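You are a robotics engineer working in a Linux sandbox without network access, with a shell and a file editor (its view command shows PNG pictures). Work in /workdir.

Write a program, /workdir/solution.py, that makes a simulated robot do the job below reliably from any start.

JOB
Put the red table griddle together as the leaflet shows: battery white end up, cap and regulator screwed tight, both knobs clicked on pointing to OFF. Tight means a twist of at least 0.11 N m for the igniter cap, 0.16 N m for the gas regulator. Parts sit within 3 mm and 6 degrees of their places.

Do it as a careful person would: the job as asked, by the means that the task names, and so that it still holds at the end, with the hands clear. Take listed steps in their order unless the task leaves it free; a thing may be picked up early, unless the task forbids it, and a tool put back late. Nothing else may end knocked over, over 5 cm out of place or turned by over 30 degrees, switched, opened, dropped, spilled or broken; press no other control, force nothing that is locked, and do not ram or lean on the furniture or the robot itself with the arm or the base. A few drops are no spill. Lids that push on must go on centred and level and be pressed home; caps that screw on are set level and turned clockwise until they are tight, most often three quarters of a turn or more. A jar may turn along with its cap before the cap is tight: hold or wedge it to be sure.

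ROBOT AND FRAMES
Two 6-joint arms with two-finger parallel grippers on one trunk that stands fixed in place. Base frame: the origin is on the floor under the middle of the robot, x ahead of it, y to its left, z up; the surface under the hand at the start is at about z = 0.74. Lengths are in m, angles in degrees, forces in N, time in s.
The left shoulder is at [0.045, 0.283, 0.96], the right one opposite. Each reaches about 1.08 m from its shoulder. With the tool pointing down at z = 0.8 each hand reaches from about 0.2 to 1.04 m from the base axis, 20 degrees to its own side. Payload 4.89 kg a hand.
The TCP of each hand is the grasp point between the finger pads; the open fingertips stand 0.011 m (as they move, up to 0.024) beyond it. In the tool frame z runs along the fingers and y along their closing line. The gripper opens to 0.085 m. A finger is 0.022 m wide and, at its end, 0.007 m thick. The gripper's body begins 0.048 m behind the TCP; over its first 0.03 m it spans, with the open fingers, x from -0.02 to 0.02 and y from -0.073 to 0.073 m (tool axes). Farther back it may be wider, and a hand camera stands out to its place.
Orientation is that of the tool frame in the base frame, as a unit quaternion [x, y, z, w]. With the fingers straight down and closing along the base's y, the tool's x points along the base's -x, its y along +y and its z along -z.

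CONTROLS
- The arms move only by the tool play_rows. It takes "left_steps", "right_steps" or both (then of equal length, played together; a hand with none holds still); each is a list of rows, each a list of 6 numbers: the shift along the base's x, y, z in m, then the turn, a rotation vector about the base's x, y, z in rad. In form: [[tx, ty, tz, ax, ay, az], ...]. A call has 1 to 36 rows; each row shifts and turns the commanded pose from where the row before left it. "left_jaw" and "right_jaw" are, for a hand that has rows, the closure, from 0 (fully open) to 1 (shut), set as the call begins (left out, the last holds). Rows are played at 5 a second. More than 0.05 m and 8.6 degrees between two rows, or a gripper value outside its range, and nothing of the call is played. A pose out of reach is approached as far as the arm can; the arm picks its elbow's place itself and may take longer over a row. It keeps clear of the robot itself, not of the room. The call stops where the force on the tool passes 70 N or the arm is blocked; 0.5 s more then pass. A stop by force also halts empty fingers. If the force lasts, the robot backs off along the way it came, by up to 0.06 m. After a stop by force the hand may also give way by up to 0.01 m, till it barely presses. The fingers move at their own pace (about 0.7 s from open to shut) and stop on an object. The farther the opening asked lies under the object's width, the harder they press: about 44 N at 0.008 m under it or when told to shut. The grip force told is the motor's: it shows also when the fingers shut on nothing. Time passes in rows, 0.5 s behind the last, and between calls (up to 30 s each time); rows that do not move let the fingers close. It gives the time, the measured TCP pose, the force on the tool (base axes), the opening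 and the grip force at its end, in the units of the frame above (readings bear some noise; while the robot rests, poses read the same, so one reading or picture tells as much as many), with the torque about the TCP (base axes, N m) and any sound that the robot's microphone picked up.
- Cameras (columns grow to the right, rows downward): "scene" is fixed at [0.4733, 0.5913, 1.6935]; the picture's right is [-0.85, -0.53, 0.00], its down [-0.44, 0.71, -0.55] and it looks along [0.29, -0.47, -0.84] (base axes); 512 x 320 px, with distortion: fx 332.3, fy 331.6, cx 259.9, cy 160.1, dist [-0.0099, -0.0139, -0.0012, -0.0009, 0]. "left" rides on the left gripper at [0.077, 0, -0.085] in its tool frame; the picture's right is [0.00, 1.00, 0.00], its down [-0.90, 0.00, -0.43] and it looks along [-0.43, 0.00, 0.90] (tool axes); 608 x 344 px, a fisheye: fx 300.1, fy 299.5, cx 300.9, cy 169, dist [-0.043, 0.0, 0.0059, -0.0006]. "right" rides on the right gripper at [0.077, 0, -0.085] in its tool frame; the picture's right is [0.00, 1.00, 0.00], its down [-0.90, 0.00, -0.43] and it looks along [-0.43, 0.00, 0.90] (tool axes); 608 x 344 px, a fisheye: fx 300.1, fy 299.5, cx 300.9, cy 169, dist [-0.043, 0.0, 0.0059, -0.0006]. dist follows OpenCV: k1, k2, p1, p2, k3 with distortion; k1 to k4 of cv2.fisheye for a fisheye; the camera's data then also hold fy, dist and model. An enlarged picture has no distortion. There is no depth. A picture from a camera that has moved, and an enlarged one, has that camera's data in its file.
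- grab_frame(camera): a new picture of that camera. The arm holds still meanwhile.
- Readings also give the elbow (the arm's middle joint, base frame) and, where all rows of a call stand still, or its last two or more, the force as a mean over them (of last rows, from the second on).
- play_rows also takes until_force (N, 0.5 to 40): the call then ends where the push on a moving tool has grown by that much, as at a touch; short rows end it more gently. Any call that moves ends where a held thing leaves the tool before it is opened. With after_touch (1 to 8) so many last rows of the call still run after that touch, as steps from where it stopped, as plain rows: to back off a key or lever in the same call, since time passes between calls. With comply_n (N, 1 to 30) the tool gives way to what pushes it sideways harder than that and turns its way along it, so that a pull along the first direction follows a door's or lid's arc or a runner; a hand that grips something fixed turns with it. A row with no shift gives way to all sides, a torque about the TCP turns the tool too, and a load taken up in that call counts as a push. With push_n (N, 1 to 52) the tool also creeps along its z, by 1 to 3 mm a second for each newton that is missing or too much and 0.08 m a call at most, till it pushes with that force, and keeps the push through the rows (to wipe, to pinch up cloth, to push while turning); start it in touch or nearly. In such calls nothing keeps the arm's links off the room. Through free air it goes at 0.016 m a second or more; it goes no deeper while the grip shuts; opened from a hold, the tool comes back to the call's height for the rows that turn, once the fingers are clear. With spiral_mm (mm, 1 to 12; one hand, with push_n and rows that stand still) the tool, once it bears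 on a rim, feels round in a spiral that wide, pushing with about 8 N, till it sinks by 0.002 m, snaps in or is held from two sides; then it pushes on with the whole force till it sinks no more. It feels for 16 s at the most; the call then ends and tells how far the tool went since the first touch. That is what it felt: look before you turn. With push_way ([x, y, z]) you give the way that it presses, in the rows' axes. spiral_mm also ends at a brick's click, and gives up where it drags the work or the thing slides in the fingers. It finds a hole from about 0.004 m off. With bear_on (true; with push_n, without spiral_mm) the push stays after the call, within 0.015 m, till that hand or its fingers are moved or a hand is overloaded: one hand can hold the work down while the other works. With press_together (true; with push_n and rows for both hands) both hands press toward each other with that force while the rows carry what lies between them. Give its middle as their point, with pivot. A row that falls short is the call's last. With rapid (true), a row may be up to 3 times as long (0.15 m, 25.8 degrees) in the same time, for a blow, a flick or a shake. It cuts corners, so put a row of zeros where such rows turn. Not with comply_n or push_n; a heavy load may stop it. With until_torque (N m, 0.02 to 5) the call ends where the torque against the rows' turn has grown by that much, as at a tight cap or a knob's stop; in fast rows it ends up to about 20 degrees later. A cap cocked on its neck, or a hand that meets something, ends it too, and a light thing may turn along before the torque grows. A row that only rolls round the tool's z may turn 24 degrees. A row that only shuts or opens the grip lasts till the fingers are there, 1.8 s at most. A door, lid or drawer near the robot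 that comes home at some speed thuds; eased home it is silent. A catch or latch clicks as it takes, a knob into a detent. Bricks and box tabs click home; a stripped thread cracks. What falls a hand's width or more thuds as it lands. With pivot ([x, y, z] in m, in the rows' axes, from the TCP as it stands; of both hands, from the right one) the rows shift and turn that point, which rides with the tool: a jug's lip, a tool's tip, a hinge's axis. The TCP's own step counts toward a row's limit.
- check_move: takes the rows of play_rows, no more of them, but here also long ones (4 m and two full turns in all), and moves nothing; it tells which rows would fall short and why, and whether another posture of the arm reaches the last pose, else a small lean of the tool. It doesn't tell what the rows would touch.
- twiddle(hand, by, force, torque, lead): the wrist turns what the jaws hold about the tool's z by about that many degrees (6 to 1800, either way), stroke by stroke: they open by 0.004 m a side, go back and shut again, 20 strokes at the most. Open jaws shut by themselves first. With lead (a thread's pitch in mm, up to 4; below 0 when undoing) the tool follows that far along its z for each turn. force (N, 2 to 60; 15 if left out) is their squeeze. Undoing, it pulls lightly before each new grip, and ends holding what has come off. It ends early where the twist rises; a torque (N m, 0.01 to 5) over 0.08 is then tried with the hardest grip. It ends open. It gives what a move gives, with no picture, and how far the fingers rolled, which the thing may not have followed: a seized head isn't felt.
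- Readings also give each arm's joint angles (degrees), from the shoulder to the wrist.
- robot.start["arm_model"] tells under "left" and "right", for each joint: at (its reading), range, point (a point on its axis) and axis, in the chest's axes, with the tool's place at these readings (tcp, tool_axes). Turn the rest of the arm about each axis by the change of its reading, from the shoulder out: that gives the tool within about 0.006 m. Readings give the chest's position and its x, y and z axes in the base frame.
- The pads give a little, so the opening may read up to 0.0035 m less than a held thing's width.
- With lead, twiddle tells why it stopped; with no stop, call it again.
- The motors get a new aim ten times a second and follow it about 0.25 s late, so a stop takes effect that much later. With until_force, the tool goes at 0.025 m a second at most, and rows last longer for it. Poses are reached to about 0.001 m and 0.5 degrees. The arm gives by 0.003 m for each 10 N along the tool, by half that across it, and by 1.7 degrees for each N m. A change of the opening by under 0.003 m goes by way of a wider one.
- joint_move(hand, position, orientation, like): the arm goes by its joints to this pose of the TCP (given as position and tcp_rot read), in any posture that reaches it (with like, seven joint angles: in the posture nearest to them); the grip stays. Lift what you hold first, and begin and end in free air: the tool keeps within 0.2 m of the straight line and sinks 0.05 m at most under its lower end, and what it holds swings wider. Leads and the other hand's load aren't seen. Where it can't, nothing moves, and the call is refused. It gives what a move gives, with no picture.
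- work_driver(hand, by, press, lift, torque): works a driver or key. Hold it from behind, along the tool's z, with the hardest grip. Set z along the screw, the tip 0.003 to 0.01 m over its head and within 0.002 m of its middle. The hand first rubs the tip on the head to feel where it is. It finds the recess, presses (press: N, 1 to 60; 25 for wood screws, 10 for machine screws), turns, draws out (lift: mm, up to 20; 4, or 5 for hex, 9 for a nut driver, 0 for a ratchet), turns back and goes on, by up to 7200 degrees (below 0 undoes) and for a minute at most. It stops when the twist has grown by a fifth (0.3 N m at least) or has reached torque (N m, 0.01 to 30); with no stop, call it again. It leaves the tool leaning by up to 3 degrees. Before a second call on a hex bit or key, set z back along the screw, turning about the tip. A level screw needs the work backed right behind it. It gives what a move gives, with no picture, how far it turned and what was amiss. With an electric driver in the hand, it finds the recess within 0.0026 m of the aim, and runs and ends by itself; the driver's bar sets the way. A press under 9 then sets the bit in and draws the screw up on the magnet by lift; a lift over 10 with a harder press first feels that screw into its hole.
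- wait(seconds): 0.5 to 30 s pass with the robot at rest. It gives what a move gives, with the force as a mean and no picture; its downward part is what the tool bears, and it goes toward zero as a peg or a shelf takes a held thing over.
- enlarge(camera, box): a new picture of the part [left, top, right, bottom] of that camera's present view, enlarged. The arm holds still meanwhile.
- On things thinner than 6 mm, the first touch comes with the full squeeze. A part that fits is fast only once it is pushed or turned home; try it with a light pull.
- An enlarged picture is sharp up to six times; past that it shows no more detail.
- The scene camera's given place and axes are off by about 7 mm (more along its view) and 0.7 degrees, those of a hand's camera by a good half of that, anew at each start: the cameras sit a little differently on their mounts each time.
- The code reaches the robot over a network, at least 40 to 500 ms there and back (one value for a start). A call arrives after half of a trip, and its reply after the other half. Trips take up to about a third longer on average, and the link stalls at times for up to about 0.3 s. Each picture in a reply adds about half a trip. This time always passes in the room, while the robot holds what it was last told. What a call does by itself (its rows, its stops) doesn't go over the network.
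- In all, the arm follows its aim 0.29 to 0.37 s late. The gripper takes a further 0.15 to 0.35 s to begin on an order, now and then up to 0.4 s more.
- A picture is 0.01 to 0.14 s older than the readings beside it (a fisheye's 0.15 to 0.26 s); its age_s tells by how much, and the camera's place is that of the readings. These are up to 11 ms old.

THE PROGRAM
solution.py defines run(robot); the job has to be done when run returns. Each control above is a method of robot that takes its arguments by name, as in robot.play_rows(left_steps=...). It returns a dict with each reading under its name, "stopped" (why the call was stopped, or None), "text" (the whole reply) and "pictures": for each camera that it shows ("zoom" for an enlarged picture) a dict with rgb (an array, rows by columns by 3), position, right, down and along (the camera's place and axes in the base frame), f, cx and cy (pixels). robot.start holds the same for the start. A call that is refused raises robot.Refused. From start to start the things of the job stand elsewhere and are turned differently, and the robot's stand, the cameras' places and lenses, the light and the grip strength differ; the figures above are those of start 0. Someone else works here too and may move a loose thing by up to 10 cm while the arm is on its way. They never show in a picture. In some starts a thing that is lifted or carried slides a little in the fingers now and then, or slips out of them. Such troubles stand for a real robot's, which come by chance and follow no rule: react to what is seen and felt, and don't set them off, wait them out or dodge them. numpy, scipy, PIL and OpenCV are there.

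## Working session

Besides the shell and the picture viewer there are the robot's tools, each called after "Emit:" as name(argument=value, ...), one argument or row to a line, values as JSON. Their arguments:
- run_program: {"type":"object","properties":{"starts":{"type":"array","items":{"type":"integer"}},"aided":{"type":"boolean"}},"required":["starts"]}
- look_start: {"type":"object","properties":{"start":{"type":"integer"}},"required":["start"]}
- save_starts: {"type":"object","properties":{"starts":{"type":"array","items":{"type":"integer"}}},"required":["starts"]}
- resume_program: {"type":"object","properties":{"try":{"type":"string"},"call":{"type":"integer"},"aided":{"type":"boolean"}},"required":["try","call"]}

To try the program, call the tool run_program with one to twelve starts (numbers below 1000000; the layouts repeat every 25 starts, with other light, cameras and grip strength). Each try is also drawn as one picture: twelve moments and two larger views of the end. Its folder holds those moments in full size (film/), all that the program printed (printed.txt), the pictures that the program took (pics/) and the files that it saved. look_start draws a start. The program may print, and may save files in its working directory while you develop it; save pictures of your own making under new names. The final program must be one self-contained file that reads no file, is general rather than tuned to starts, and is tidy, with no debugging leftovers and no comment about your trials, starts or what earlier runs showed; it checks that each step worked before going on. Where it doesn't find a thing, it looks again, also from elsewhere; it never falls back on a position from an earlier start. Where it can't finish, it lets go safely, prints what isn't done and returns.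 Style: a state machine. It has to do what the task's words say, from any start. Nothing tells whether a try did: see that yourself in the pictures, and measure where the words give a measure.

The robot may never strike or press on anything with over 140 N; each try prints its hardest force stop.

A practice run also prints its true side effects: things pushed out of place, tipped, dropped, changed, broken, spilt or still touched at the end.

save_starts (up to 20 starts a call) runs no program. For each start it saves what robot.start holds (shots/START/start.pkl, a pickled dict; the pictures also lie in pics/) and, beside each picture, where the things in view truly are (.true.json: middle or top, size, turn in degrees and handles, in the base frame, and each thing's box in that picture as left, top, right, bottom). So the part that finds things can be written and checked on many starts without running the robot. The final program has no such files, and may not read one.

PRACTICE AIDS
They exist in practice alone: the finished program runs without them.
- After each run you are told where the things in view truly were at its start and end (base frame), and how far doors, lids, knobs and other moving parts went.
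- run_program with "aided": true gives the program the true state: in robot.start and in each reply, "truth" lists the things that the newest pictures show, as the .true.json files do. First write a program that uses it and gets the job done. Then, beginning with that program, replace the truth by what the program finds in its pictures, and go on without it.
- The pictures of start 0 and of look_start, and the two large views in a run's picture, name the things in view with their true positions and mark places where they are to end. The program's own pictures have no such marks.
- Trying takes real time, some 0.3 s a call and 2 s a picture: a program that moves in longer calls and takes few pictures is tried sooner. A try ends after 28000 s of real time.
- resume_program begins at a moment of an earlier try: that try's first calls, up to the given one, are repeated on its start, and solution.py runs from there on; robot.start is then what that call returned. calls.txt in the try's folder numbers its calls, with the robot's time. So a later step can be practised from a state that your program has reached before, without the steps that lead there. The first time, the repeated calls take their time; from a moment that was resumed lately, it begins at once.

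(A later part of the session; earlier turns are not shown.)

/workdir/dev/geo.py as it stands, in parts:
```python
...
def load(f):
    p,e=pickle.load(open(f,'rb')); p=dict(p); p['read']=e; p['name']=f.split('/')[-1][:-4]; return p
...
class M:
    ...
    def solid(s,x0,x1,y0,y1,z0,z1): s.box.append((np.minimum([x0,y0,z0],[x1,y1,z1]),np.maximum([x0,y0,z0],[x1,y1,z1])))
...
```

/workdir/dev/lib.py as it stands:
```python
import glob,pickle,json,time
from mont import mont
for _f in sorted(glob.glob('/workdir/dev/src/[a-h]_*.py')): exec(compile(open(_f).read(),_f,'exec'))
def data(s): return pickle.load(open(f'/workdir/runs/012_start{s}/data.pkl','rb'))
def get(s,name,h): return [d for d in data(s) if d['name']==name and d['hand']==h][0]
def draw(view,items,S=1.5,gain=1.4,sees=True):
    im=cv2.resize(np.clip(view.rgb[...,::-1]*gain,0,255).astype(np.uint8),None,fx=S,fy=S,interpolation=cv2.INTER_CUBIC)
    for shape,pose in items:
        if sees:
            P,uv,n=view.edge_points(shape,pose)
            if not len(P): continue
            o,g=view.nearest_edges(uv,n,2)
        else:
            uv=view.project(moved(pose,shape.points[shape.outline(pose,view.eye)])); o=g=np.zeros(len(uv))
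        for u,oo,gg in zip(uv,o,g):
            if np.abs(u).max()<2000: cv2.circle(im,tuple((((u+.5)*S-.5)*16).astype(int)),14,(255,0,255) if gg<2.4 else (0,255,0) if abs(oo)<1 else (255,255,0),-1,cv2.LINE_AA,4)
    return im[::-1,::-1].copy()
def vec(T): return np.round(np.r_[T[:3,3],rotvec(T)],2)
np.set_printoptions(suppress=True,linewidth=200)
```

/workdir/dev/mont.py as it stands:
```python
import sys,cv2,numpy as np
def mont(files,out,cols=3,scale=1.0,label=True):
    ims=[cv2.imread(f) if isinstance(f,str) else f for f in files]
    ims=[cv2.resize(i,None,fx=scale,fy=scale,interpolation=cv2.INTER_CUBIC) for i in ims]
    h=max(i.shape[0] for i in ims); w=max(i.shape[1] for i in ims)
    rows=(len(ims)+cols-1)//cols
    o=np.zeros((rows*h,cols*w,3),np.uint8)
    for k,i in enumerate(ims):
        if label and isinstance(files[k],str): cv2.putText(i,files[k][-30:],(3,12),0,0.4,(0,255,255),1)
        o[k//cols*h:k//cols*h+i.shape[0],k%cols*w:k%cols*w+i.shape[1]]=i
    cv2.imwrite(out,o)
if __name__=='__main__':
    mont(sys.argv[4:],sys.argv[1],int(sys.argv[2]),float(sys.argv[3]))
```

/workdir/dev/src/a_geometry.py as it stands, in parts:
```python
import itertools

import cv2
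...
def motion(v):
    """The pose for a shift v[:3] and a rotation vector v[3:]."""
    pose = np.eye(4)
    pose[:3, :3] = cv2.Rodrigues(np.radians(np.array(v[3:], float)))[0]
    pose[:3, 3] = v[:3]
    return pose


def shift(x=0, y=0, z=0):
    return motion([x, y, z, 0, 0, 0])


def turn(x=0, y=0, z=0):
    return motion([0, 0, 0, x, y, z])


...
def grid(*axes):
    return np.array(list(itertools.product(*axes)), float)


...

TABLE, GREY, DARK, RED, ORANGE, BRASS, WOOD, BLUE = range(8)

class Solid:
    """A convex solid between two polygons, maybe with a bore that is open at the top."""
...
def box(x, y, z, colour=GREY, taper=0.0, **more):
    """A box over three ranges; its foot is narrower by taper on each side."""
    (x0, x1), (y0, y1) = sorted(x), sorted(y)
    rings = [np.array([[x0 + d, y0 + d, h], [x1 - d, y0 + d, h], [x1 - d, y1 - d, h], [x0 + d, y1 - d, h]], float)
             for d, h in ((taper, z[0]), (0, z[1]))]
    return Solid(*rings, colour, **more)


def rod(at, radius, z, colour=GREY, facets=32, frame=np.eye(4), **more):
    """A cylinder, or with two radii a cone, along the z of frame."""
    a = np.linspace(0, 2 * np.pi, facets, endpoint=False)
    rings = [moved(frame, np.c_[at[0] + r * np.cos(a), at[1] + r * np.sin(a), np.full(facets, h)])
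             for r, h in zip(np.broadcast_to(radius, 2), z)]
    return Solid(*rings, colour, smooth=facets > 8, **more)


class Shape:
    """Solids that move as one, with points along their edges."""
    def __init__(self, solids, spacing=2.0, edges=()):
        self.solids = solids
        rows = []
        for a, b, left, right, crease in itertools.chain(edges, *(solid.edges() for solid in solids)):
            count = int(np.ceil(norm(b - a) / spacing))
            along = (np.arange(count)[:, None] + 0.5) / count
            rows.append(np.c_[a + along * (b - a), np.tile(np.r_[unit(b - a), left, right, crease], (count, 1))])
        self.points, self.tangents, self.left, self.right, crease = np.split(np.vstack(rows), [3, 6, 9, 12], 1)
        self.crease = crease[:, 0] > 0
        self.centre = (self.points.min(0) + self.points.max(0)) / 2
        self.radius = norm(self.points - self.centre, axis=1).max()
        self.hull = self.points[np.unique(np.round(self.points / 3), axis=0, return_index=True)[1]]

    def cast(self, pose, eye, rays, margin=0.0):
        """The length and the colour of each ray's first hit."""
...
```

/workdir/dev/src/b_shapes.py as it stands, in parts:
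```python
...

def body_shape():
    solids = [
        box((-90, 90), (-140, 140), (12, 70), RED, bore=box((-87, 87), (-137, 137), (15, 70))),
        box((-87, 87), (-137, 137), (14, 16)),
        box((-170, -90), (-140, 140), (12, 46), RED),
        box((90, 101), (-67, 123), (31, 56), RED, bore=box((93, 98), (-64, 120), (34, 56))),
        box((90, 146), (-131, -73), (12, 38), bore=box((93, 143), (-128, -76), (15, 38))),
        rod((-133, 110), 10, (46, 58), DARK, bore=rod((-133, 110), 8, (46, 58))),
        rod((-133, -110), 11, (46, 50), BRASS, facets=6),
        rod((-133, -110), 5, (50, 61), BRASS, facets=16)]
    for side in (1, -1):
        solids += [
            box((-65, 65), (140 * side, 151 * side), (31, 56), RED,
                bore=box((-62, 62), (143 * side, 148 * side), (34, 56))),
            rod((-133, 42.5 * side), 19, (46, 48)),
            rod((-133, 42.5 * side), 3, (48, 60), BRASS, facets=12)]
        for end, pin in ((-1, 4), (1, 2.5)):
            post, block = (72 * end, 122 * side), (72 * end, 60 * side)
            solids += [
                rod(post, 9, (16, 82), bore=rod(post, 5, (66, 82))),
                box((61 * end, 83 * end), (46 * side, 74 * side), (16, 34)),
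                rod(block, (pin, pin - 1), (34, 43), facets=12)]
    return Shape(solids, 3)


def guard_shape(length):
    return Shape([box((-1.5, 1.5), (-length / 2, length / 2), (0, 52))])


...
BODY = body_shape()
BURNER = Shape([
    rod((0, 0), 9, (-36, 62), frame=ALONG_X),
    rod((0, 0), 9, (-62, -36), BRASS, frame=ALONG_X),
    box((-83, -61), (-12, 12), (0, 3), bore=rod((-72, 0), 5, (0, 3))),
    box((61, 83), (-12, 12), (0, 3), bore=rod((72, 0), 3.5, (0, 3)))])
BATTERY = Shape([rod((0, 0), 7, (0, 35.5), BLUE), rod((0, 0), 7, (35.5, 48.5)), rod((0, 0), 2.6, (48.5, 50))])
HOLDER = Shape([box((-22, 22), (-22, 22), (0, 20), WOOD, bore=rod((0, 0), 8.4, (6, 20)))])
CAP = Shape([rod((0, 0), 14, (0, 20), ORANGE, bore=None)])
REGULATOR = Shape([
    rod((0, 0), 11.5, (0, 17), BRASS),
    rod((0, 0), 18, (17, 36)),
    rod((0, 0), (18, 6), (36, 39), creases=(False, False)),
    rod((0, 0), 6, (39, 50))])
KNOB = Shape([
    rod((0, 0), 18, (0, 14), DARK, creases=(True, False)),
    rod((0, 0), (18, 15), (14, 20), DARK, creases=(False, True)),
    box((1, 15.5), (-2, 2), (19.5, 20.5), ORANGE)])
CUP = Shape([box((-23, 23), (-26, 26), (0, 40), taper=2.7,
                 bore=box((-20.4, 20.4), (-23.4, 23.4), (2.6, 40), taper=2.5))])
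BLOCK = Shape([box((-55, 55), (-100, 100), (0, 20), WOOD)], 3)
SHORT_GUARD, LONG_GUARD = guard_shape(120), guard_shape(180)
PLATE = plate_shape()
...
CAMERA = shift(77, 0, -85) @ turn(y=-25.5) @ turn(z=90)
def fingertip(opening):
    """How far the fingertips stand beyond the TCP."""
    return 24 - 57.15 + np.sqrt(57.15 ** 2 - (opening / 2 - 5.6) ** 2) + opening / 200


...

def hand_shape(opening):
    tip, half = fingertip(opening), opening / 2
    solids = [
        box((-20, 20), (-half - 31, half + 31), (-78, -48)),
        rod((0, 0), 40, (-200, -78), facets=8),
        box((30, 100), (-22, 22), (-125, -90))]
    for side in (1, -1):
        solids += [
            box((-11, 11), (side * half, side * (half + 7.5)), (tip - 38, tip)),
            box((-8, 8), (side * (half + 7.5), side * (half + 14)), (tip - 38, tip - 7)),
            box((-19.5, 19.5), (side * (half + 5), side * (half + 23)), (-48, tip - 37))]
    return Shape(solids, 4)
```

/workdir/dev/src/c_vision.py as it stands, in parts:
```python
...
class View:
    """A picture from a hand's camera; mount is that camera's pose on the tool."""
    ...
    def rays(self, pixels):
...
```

View /workdir/dev/m.png

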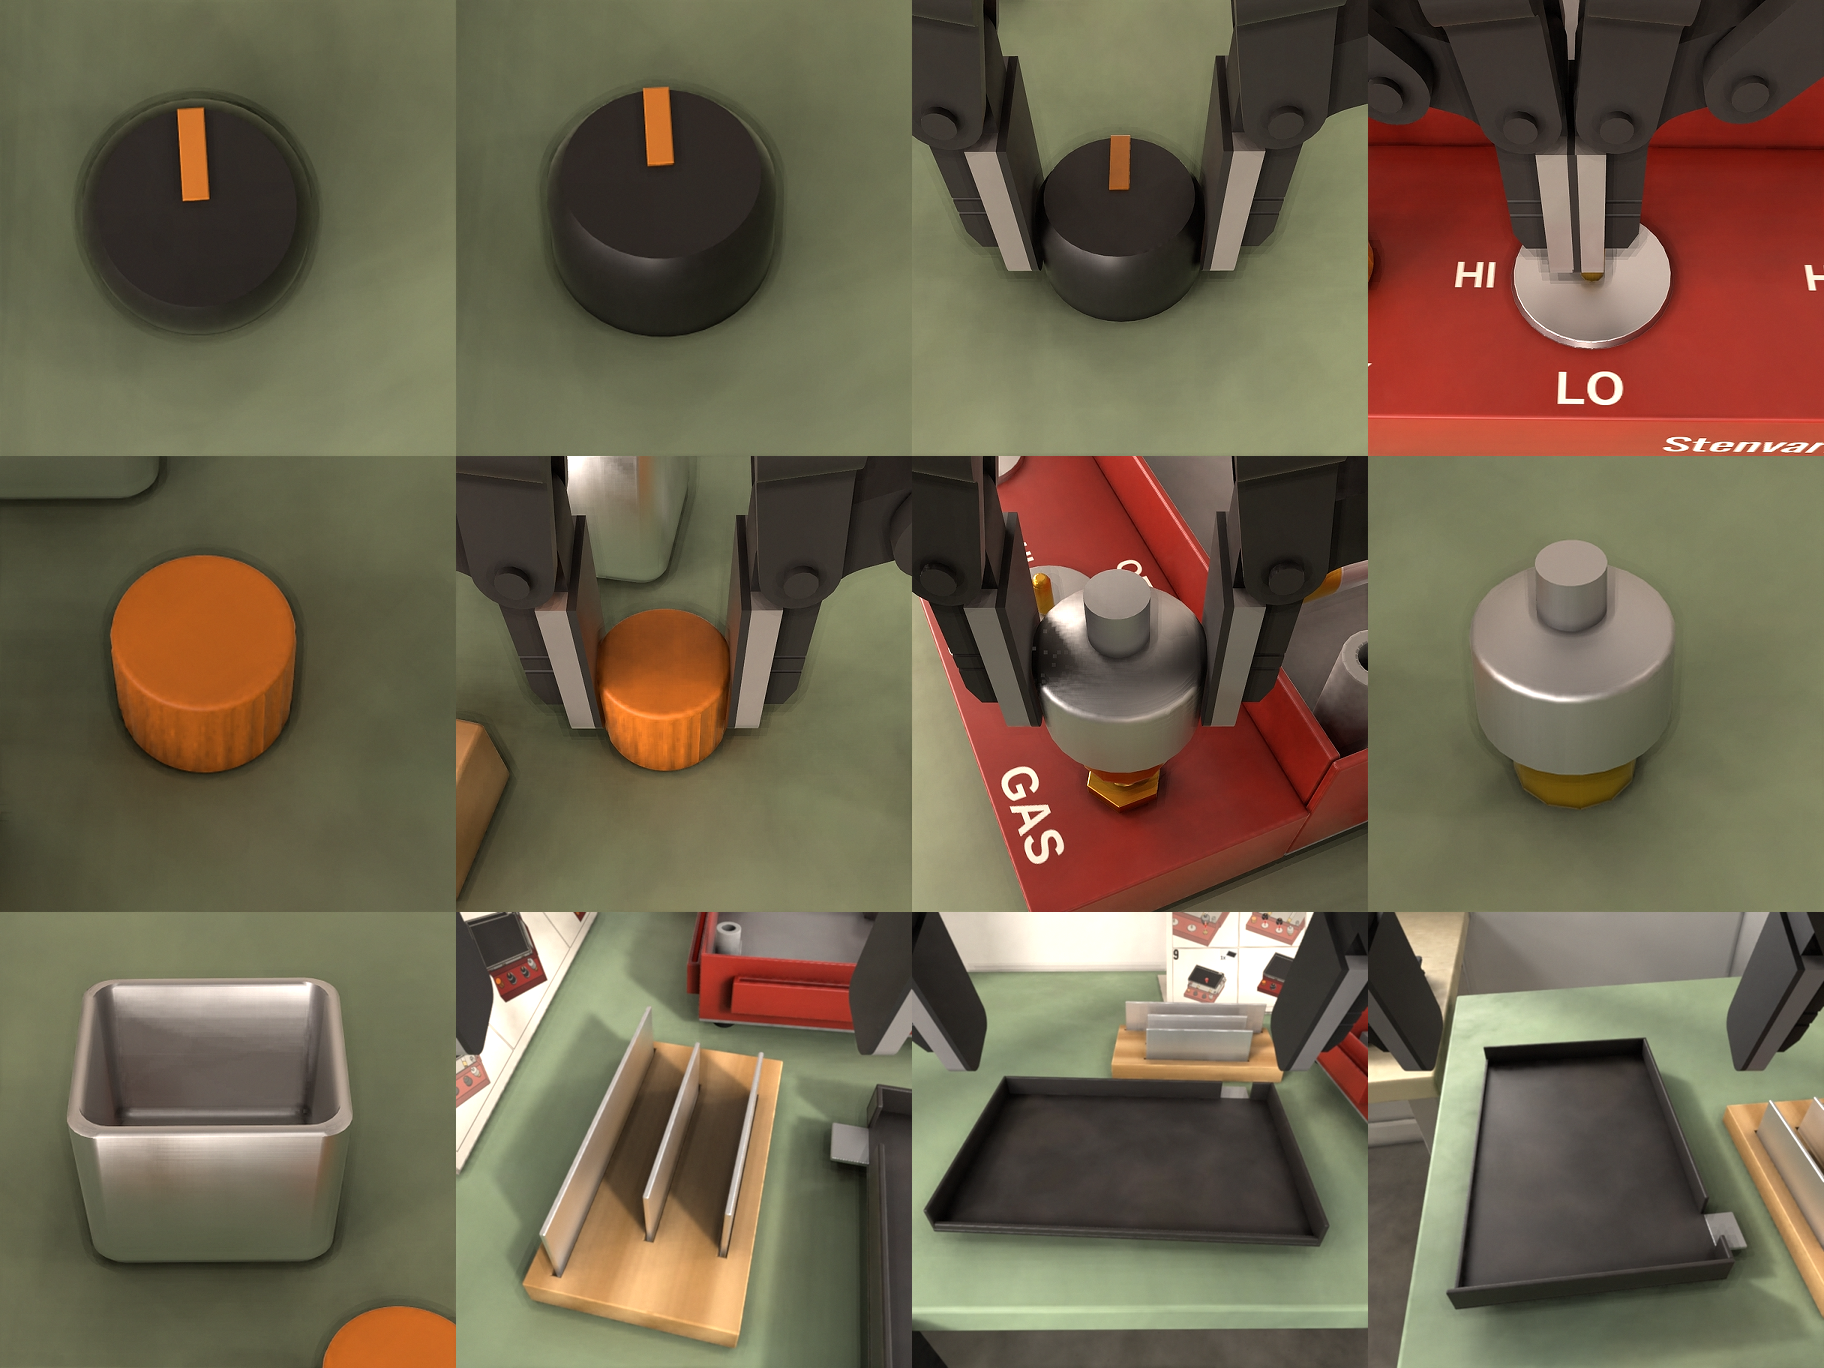

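```bash
cd /workdir/dev && python - <<'E'
s=open('src/b_shapes.py').read()
a=s.index('def body_shape'); b=s.index('def guard_shape')
s=s[:a]+'''def body_shape():
    solids = [
        box((-90, 90), (-139.9, 139.9), (12, 69.6), RED, bore=box((-87, 87), (-137, 137), (15, 69.6))),
        box((-87, 87), (-137, 137), (14, 16.3)),
        box((-169.4, -90), (-139.9, 139.9), (12, 46), RED),
        box((90, 100.8), (-67, 123), (30, 55.3), RED, bore=box((93.4, 97.8), (-63, 119), (33, 55.3))),
        box((90, 145.7), (-132.4, -71.8), (12, 37.6), bore=box((93, 141.7), (-128.4, -75.8), (15, 37.6))),
        rod((-133, 110), 9.9, (46, 58), DARK, bore=rod((-133, 110), 7.4, (46, 58))),
        rod((-133, -110), 11.4, (46, 49.8), BRASS, facets=6),
        rod((-133, -110), 4.85, (49.8, 61), BRASS, facets=16)]
    for side in (1, -1):
        solids += [
            box((-65, 65), (139.9 * side, 150.8 * side), (30, 55.3), RED,
                bore=box((-61, 61), (143.4 * side, 147.8 * side), (33, 55.3))),
            rod((-133, 43 * side), 19.3, (46, 48)),
            rod((-133, 43 * side), 2.7, (48, 59.3), BRASS, facets=12)]
        for end, pin in ((-1, (4, 2.6)), (1, (2.2, 1.3))):
            post = (72 * end, 122 * side)
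            solids += [
                rod(post, 9.1, (16, 82), bore=rod(post, 4.8, (66, 82))),
                box((60.8 * end, 83 * end), (46 * side, 74 * side), (16, 33.7)),
                rod((72 * end, 60 * side), pin, (33.7, 42.8), facets=12)]
    return Shape(solids, 3)


'''+s[b:]
s=s.replace(", ORANGE, bore=None)",", ORANGE)")
s=s.replace('''        box((-20, 20), (-half - 31, half + 31), (-78, -48)),
        rod((0, 0), 40, (-200, -78), facets=8),
        box((30, 100), (-22, 22), (-125, -90))]''','''        box((-20, 20), (-half - 31, half + 31), (-78, -52)),
        rod((0, 0), 40, (-200, -90), facets=8),
        box((30, 100), (-22, 22), (-125, -92))]''')
open('src/b_shapes.py','w').write(s)
E
cat >> lib.py <<'E'
KIND={'table griddle body':(BODY,(12,0,-41)),'burner tube':(BURNER,(0,0,-9)),'igniter battery':(BATTERY,(0,0,-25)),'short wind guard':(SHORT_GUARD,(0,0,-26)),'long wind guard':(LONG_GUARD,(0,0,-26)),'drip cup':(CUP,(0,0,-20)),'small cooking plate':(PLATE,(-11,0,-19)),'control knob':(KNOB,(0,0,-10)),'igniter cap':(CAP,(0,0,-10)),'gas regulator':(REGULATOR,(0,0,-25)),'battery holder':(HOLDER,(0,0,-10)),'guard block':(BLOCK,(0,0,-10))}
def truth_things(truth):
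    return [(t['name'],KIND[t['name']][0],shift(*np.array(t['centre'])*1000)@turn(z=t['yaw']+90)@shift(*KIND[t['name']][1])) for t in truth if t['name'] in KIND]
def refmount(s,h):
    x=pickle.load(open('/workdir/dev/ba3.pkl','rb'))[1][s,h]; return CAMERA@motion(np.r_[x[:3],np.degrees(x[3:6]*1e-3)])
def refview(s,n,h):
    d=get(s,n,h); v=View(d['pic'],refmount(s,h)); v.hiders=[(hand_shape(d['read'][h+'_gripper_width']*1000),v.tool,1.5)]; return v,d
E
cat > col.py <<'E'
from lib import *
out=[];ims=[]
for s in range(12):
  for h in('left','right'):
    for n in('s1','s2','b0'):
        v,d=refview(s,n,h); th=truth_things(d['truth'])
        px=grid(np.arange(4,v.size[0]-4,2),np.arange(4,v.size[1]-4,2)); r=v.rays(px); ok=r[:,2]<-.55; px,r=px[ok],r[ok]
        depth=(740-v.eye[2])/r[:,2]; P=v.eye+r*depth[:,None]; lab=np.where((P[:,0]>620)&(P[:,0]<1050)&(P[:,1]>-380)&(P[:,1]<560),0,-1); who=np.full(len(r),-1); near=np.zeros(len(r),bool)
        for name,sh,T in th:
            dd,c=sh.cast(T,v.eye,r,2.5); m=dd<depth; depth[m]=dd[m]; lab[m]=c[m]; who[m]=list(KIND).index(name); near|=np.isfinite(sh.cast(T,v.eye,r,-4)[0])
        lab[near&(who<0)]=-1; lab[np.isfinite(v.hiders[0][0].cast(v.tool,v.eye,r,-3)[0])]=-1
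        c=v.rgb[px[:,1].astype(int),px[:,0].astype(int)]; t=np.median(c[lab==0],0)
        out.append((s,h,n,t,c[lab>=0],lab[lab>=0],who[lab>=0]))
        if s in(0,) and n!='b0':
            im=draw(v,[(sh,T) for _,sh,T in th]+[v.hiders[0][:2]],1.5,1.4,False); ims.append(im)
pickle.dump(out,open('col.pkl','wb')); mont(ims,'m.png',2,1)
for o in out[::6]: print(o[:4])
F=np.vstack([np.log((o[4]+8)/(o[3]+8)) for o in out]); lab=np.concatenate([o[5] for o in out]); who=np.concatenate([o[6] for o in out])
f=np.c_[F.mean(1),F[:,0]-F[:,1],F[:,2]-F[:,1]]
for k in range(8):
    for w in np.unique(who[lab==k]):
        m=(lab==k)&(who==w); print('TABLE GREY DARK RED ORANGE BRASS WOOD BLUE'.split()[k],list(KIND)[w][-12:] if w>=0 else '',m.sum(),*[np.percentile(f[m,i],[5,25,50,75,95]).round(2) for i in range(3)])
E
python col.py
```

```text
(0, 'left', 's1', array([91.46934 , 97.667816, 76.193344], dtype=float32))
(1, 'left', 's1', array([ 93.79881 , 103.34013 ,  76.991455], dtype=float32))
(2, 'left', 's1', array([ 99.47614, 107.8259 ,  86.88132], dtype=float32))
(3, 'left', 's1', array([nan, nan, nan], dtype=float32))
(4, 'left', 's1', array([106.21632, 118.86483,  96.74158], dtype=float32))
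(5, 'left', 's1', array([ 97.629135, 103.45894 ,  85.36388 ], dtype=float32))
(6, 'left', 's1', array([113.86279, 120.30379,  93.36863], dtype=float32))
(7, 'left', 's1', array([nan, nan, nan], dtype=float32))
(8, 'left', 's1', array([84.38455 , 90.933334, 69.91446 ], dtype=float32))
(9, 'left', 's1', array([77.41072 , 88.07693 , 70.856316], dtype=float32))
(10, 'left', 's1', array([ 98.1001 , 105.38684,  85.13985], dtype=float32))
(11, 'left', 's1', array([ 91.88442, 101.32307,  78.54894], dtype=float32))
TABLE  683664 [-0.42 -0.13 -0.    0.08  0.21] [-0.02 -0.01 -0.    0.01  0.03] [-0.02 -0.01  0.    0.01  0.02]
GREY griddle body 32343 [-1.15 -0.82 -0.54 -0.23  0.04] [0.09 0.12 0.17 0.97 1.26] [-0.04  0.07  0.18  0.19  0.21]
GREY burner tube 19254 [-0.48 -0.08  0.08  0.17  0.35] [0.07 0.1  0.12 0.13 0.22] [0.08 0.14 0.16 0.17 0.21]
GREY iter battery 525 [0.2  0.38 0.47 0.53 0.63] [0.1  0.12 0.12 0.13 0.14] [0.13 0.14 0.14 0.15 0.16]
GREY as regulator 1551 [-0.22 -0.03  0.11  0.19  0.35] [0.03 0.08 0.1  0.11 0.13] [0.1  0.16 0.18 0.19 0.21]
DARK ooking plate 282 [-1.44 -1.25 -1.05 -0.92 -0.72] [0.06 0.11 0.13 0.15 0.18] [0.02 0.04 0.08 0.15 0.18]
DARK control knob 3781 [-1.08 -0.92 -0.85 -0.77 -0.14] [0.04 0.1  0.12 0.15 0.46] [-0.31  0.09  0.16  0.18  0.2 ]
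RED griddle body 232729 [-0.97 -0.69 -0.53 -0.3   0.25] [0.13 0.64 0.95 1.02 1.15] [-0.02  0.05  0.07  0.12  0.17]
ORANGE igniter cap 2203 [-0.6  -0.29 -0.17 -0.1  -0.01] [0.55 0.6  0.62 0.63 0.64] [-0.77 -0.67 -0.63 -0.59 -0.46]
BRASS griddle body 369 [-0.73 -0.5  -0.4  -0.07  0.42] [0.19 0.33 0.37 0.39 0.43] [-1.08 -0.91 -0.85 -0.66 -0.29]
BRASS burner tube 4460 [-0.86 -0.52 -0.43 -0.28  0.19] [0.27 0.34 0.37 0.38 0.41] [-1.06 -0.93 -0.87 -0.76 -0.48]
BRASS as regulator 38 [-0.63 -0.33 -0.24 -0.17 -0.08] [0.02 0.03 0.05 0.08 0.12] [-0.15  0.02  0.07  0.09  0.1 ]
WOOD ttery holder 6779 [-0.61 -0.31 -0.18 -0.08  0.05] [0.12 0.29 0.31 0.33 0.35] [-0.22 -0.19 -0.15 -0.11  0.27]
WOOD guard block 51152 [-0.73 -0.22 -0.05  0.07  0.27] [0.14 0.2  0.27 0.3  0.34] [-0.2  -0.14 -0.08  0.04  0.13]
BLUE iter battery 1028 [-0.8  -0.55 -0.39 -0.19  0.48] [-0.47 -0.4  -0.24  0.09  0.31] [-0.12  0.23  0.6   0.66  0.69]
numpy/_core/fromnumeric.py:3860: RuntimeWarning: Mean of empty slice.
  return _methods._mean(a, axis=axis, dtype=dtype,
numpy/_core/_methods.py:136: RuntimeWarning: invalid value encountered in divide
  ret = um.true_divide(
```

View /workdir/dev/m.png

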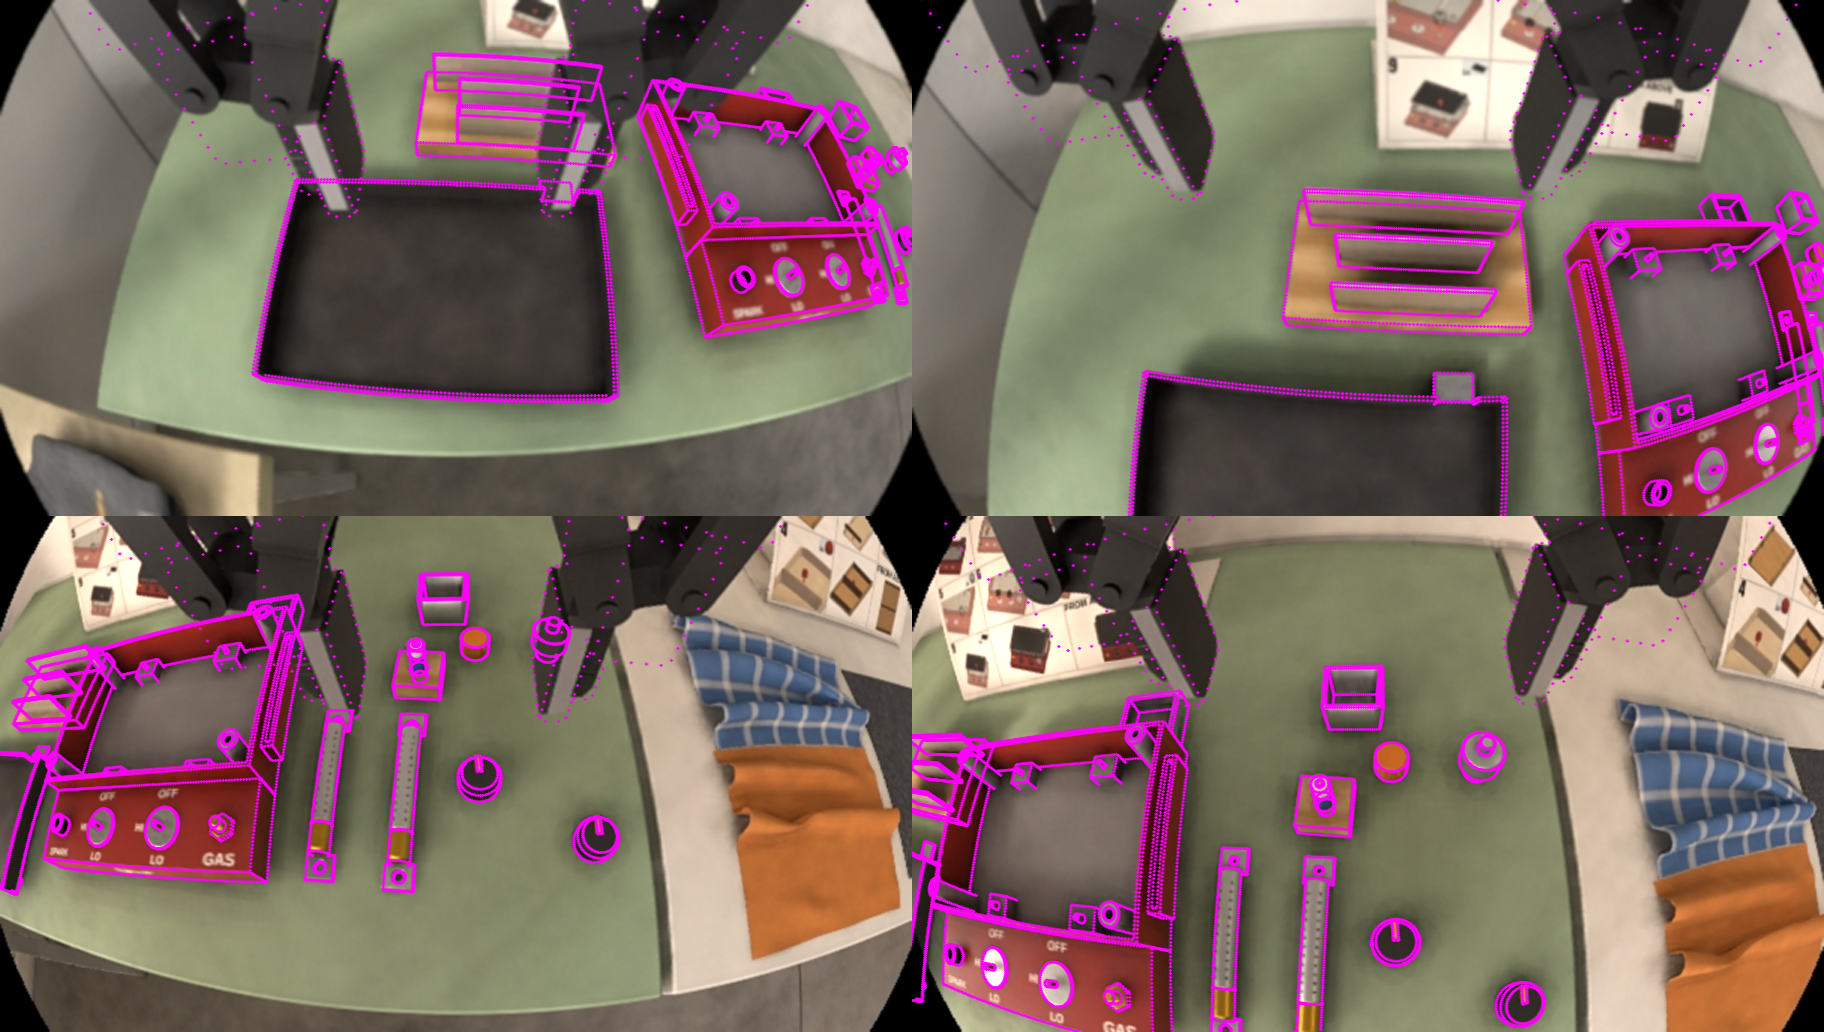

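```bash
cd /workdir/dev && python - <<'E'
s=open('src/a_geometry.py').read()
s=s.replace("import itertools\n","import copy\nimport enum\nimport itertools\nfrom dataclasses import dataclass\nfrom functools import cached_property\n")
s=s.replace("TABLE, GREY, DARK, RED, ORANGE, BRASS, WOOD, BLUE = range(8)","TABLE, GREY, RED, ORANGE, BRASS, WOOD, BLUE, DARK = range(8)")
s=s.replace("        self.solids = solids\n        rows = []","        self.solids, self.colours, rows = solids, [solid.colour for solid in solids], []")
open('src/a_geometry.py','w').write(s)
s=open('src/b_shapes.py').read()
a=s.index('def hand_shape')
s=s[:a]+'''def hand_shape(opening, whole=True):
    """The hand with its camera, or only the fingers."""
    tip, half, solids = fingertip(opening), opening / 2, []
    for side in (1, -1):
        link = box((-19.5, 19.5), (side * 6, side * min(half + 45, 73)), (-84, tip - 44))
        knuckle = box((-19.5, 19.5), (side * (half + 1), side * (half + 32)), (-84, tip - 44))
        solids += [
            box((-11, 11), (side * half, side * (half + 7)), (tip - 38, tip)),
            box((-8, 8), (side * (half + 7), side * (half + 13)), (tip - 38, tip - 8)),
            box((-19.5, 19.5), (side * (half + 2), side * (half + 15)), (tip - 46, tip - 37.5)),
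            Solid(link.low, knuckle.high, DARK)]
    if whole:
        solids += [rod((0, 0), 42, (-200, -72), facets=8), box((30, 100), (-22, 22), (-125, -78))]
    return Shape(solids, 4)
'''
open('src/b_shapes.py','w').write(s)
s=open('lib.py').read().replace("hand_shape(d['read'][h+'_gripper_width']*1000)","hand_shape(d['read'][h+'_gripper_width']*1000,False)"); open('lib.py','w').write(s)
E
cat > t3.py <<'E'
from lib import *
ims=[]
L=[refview(0,n,'right')[0] for n in('s1','s2','half','s2z')]
for f,w in (('011_start0/knob_end',0.3),('009_start0/batt_hover',13.5)):
    v=View(pickle.load(open(f'../runs/{f}.pkl','rb'))[0],refmount(0,'right')); v.hiders=[(hand_shape(w,False),v.tool,1.5)]; L.append(v)
for v in L:
    px=grid(np.arange(v.size[1]),np.arange(v.size[0]))[:,::-1]
    m=np.isfinite(v.hiders[0][0].cast(v.tool,v.eye,v.rays(px),-1)[0]).reshape(v.size[::-1])
    im=np.clip(v.rgb[...,::-1]*1.8,0,255).astype(np.uint8); im[m,0]=200; ims.append(im[::-1,::-1].copy())
mont(ims,'m.png',3,1)
import pickle
for o in pickle.load(open('col.pkl','rb'))[:24]: print(o[:3],o[3].round(),np.log(o[3]/o[3][1]).round(3))
E
python t3.py
```

```text
(0, 'left', 's1') [91. 98. 76.] [-0.066  0.    -0.248]
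(0, 'left', 's2') [81. 86. 67.] [-0.061  0.    -0.255]
(0, 'left', 'b0') [107. 115.  91.] [-0.069  0.    -0.235]
(0, 'right', 's1') [93. 95. 72.] [-0.025  0.    -0.279]
(0, 'right', 's2') [81. 82. 61.] [-0.012  0.    -0.293]
(0, 'right', 'b0') [93. 93. 70.] [-0.009  0.    -0.284]
(1, 'left', 's1') [ 94. 103.  77.] [-0.097  0.    -0.294]
(1, 'left', 's2') [60. 64. 47.] [-0.07   0.    -0.302]
(1, 'left', 'b0') [112. 123.  93.] [-0.091  0.    -0.284]
(1, 'right', 's1') [ 93. 102.  79.] [-0.094  0.    -0.256]
(1, 'right', 's2') [82. 89. 68.] [-0.079  0.    -0.271]
(1, 'right', 'b0') [107. 116.  88.] [-0.076  0.    -0.274]
(2, 'left', 's1') [ 99. 108.  87.] [-0.081  0.    -0.216]
(2, 'left', 's2') [87. 94. 76.] [-0.081  0.    -0.22 ]
(2, 'left', 'b0') [ 98. 105.  85.] [-0.067  0.    -0.212]
(2, 'right', 's1') [ 92. 106.  87.] [-0.142  0.    -0.202]
(2, 'right', 's2') [ 90. 103.  83.] [-0.13   0.    -0.206]
(2, 'right', 'b0') [ 95. 109.  89.] [-0.131  0.    -0.199]
(3, 'left', 's1') [nan nan nan] [nan nan nan]
(3, 'left', 's2') [nan nan nan] [nan nan nan]
(3, 'left', 'b0') [nan nan nan] [nan nan nan]
(3, 'right', 's1') [90. 97. 76.] [-0.076  0.    -0.243]
(3, 'right', 's2') [73. 78. 61.] [-0.072  0.    -0.251]
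(3, 'right', 'b0') [101. 108.  85.] [-0.066  0.    -0.238]
```

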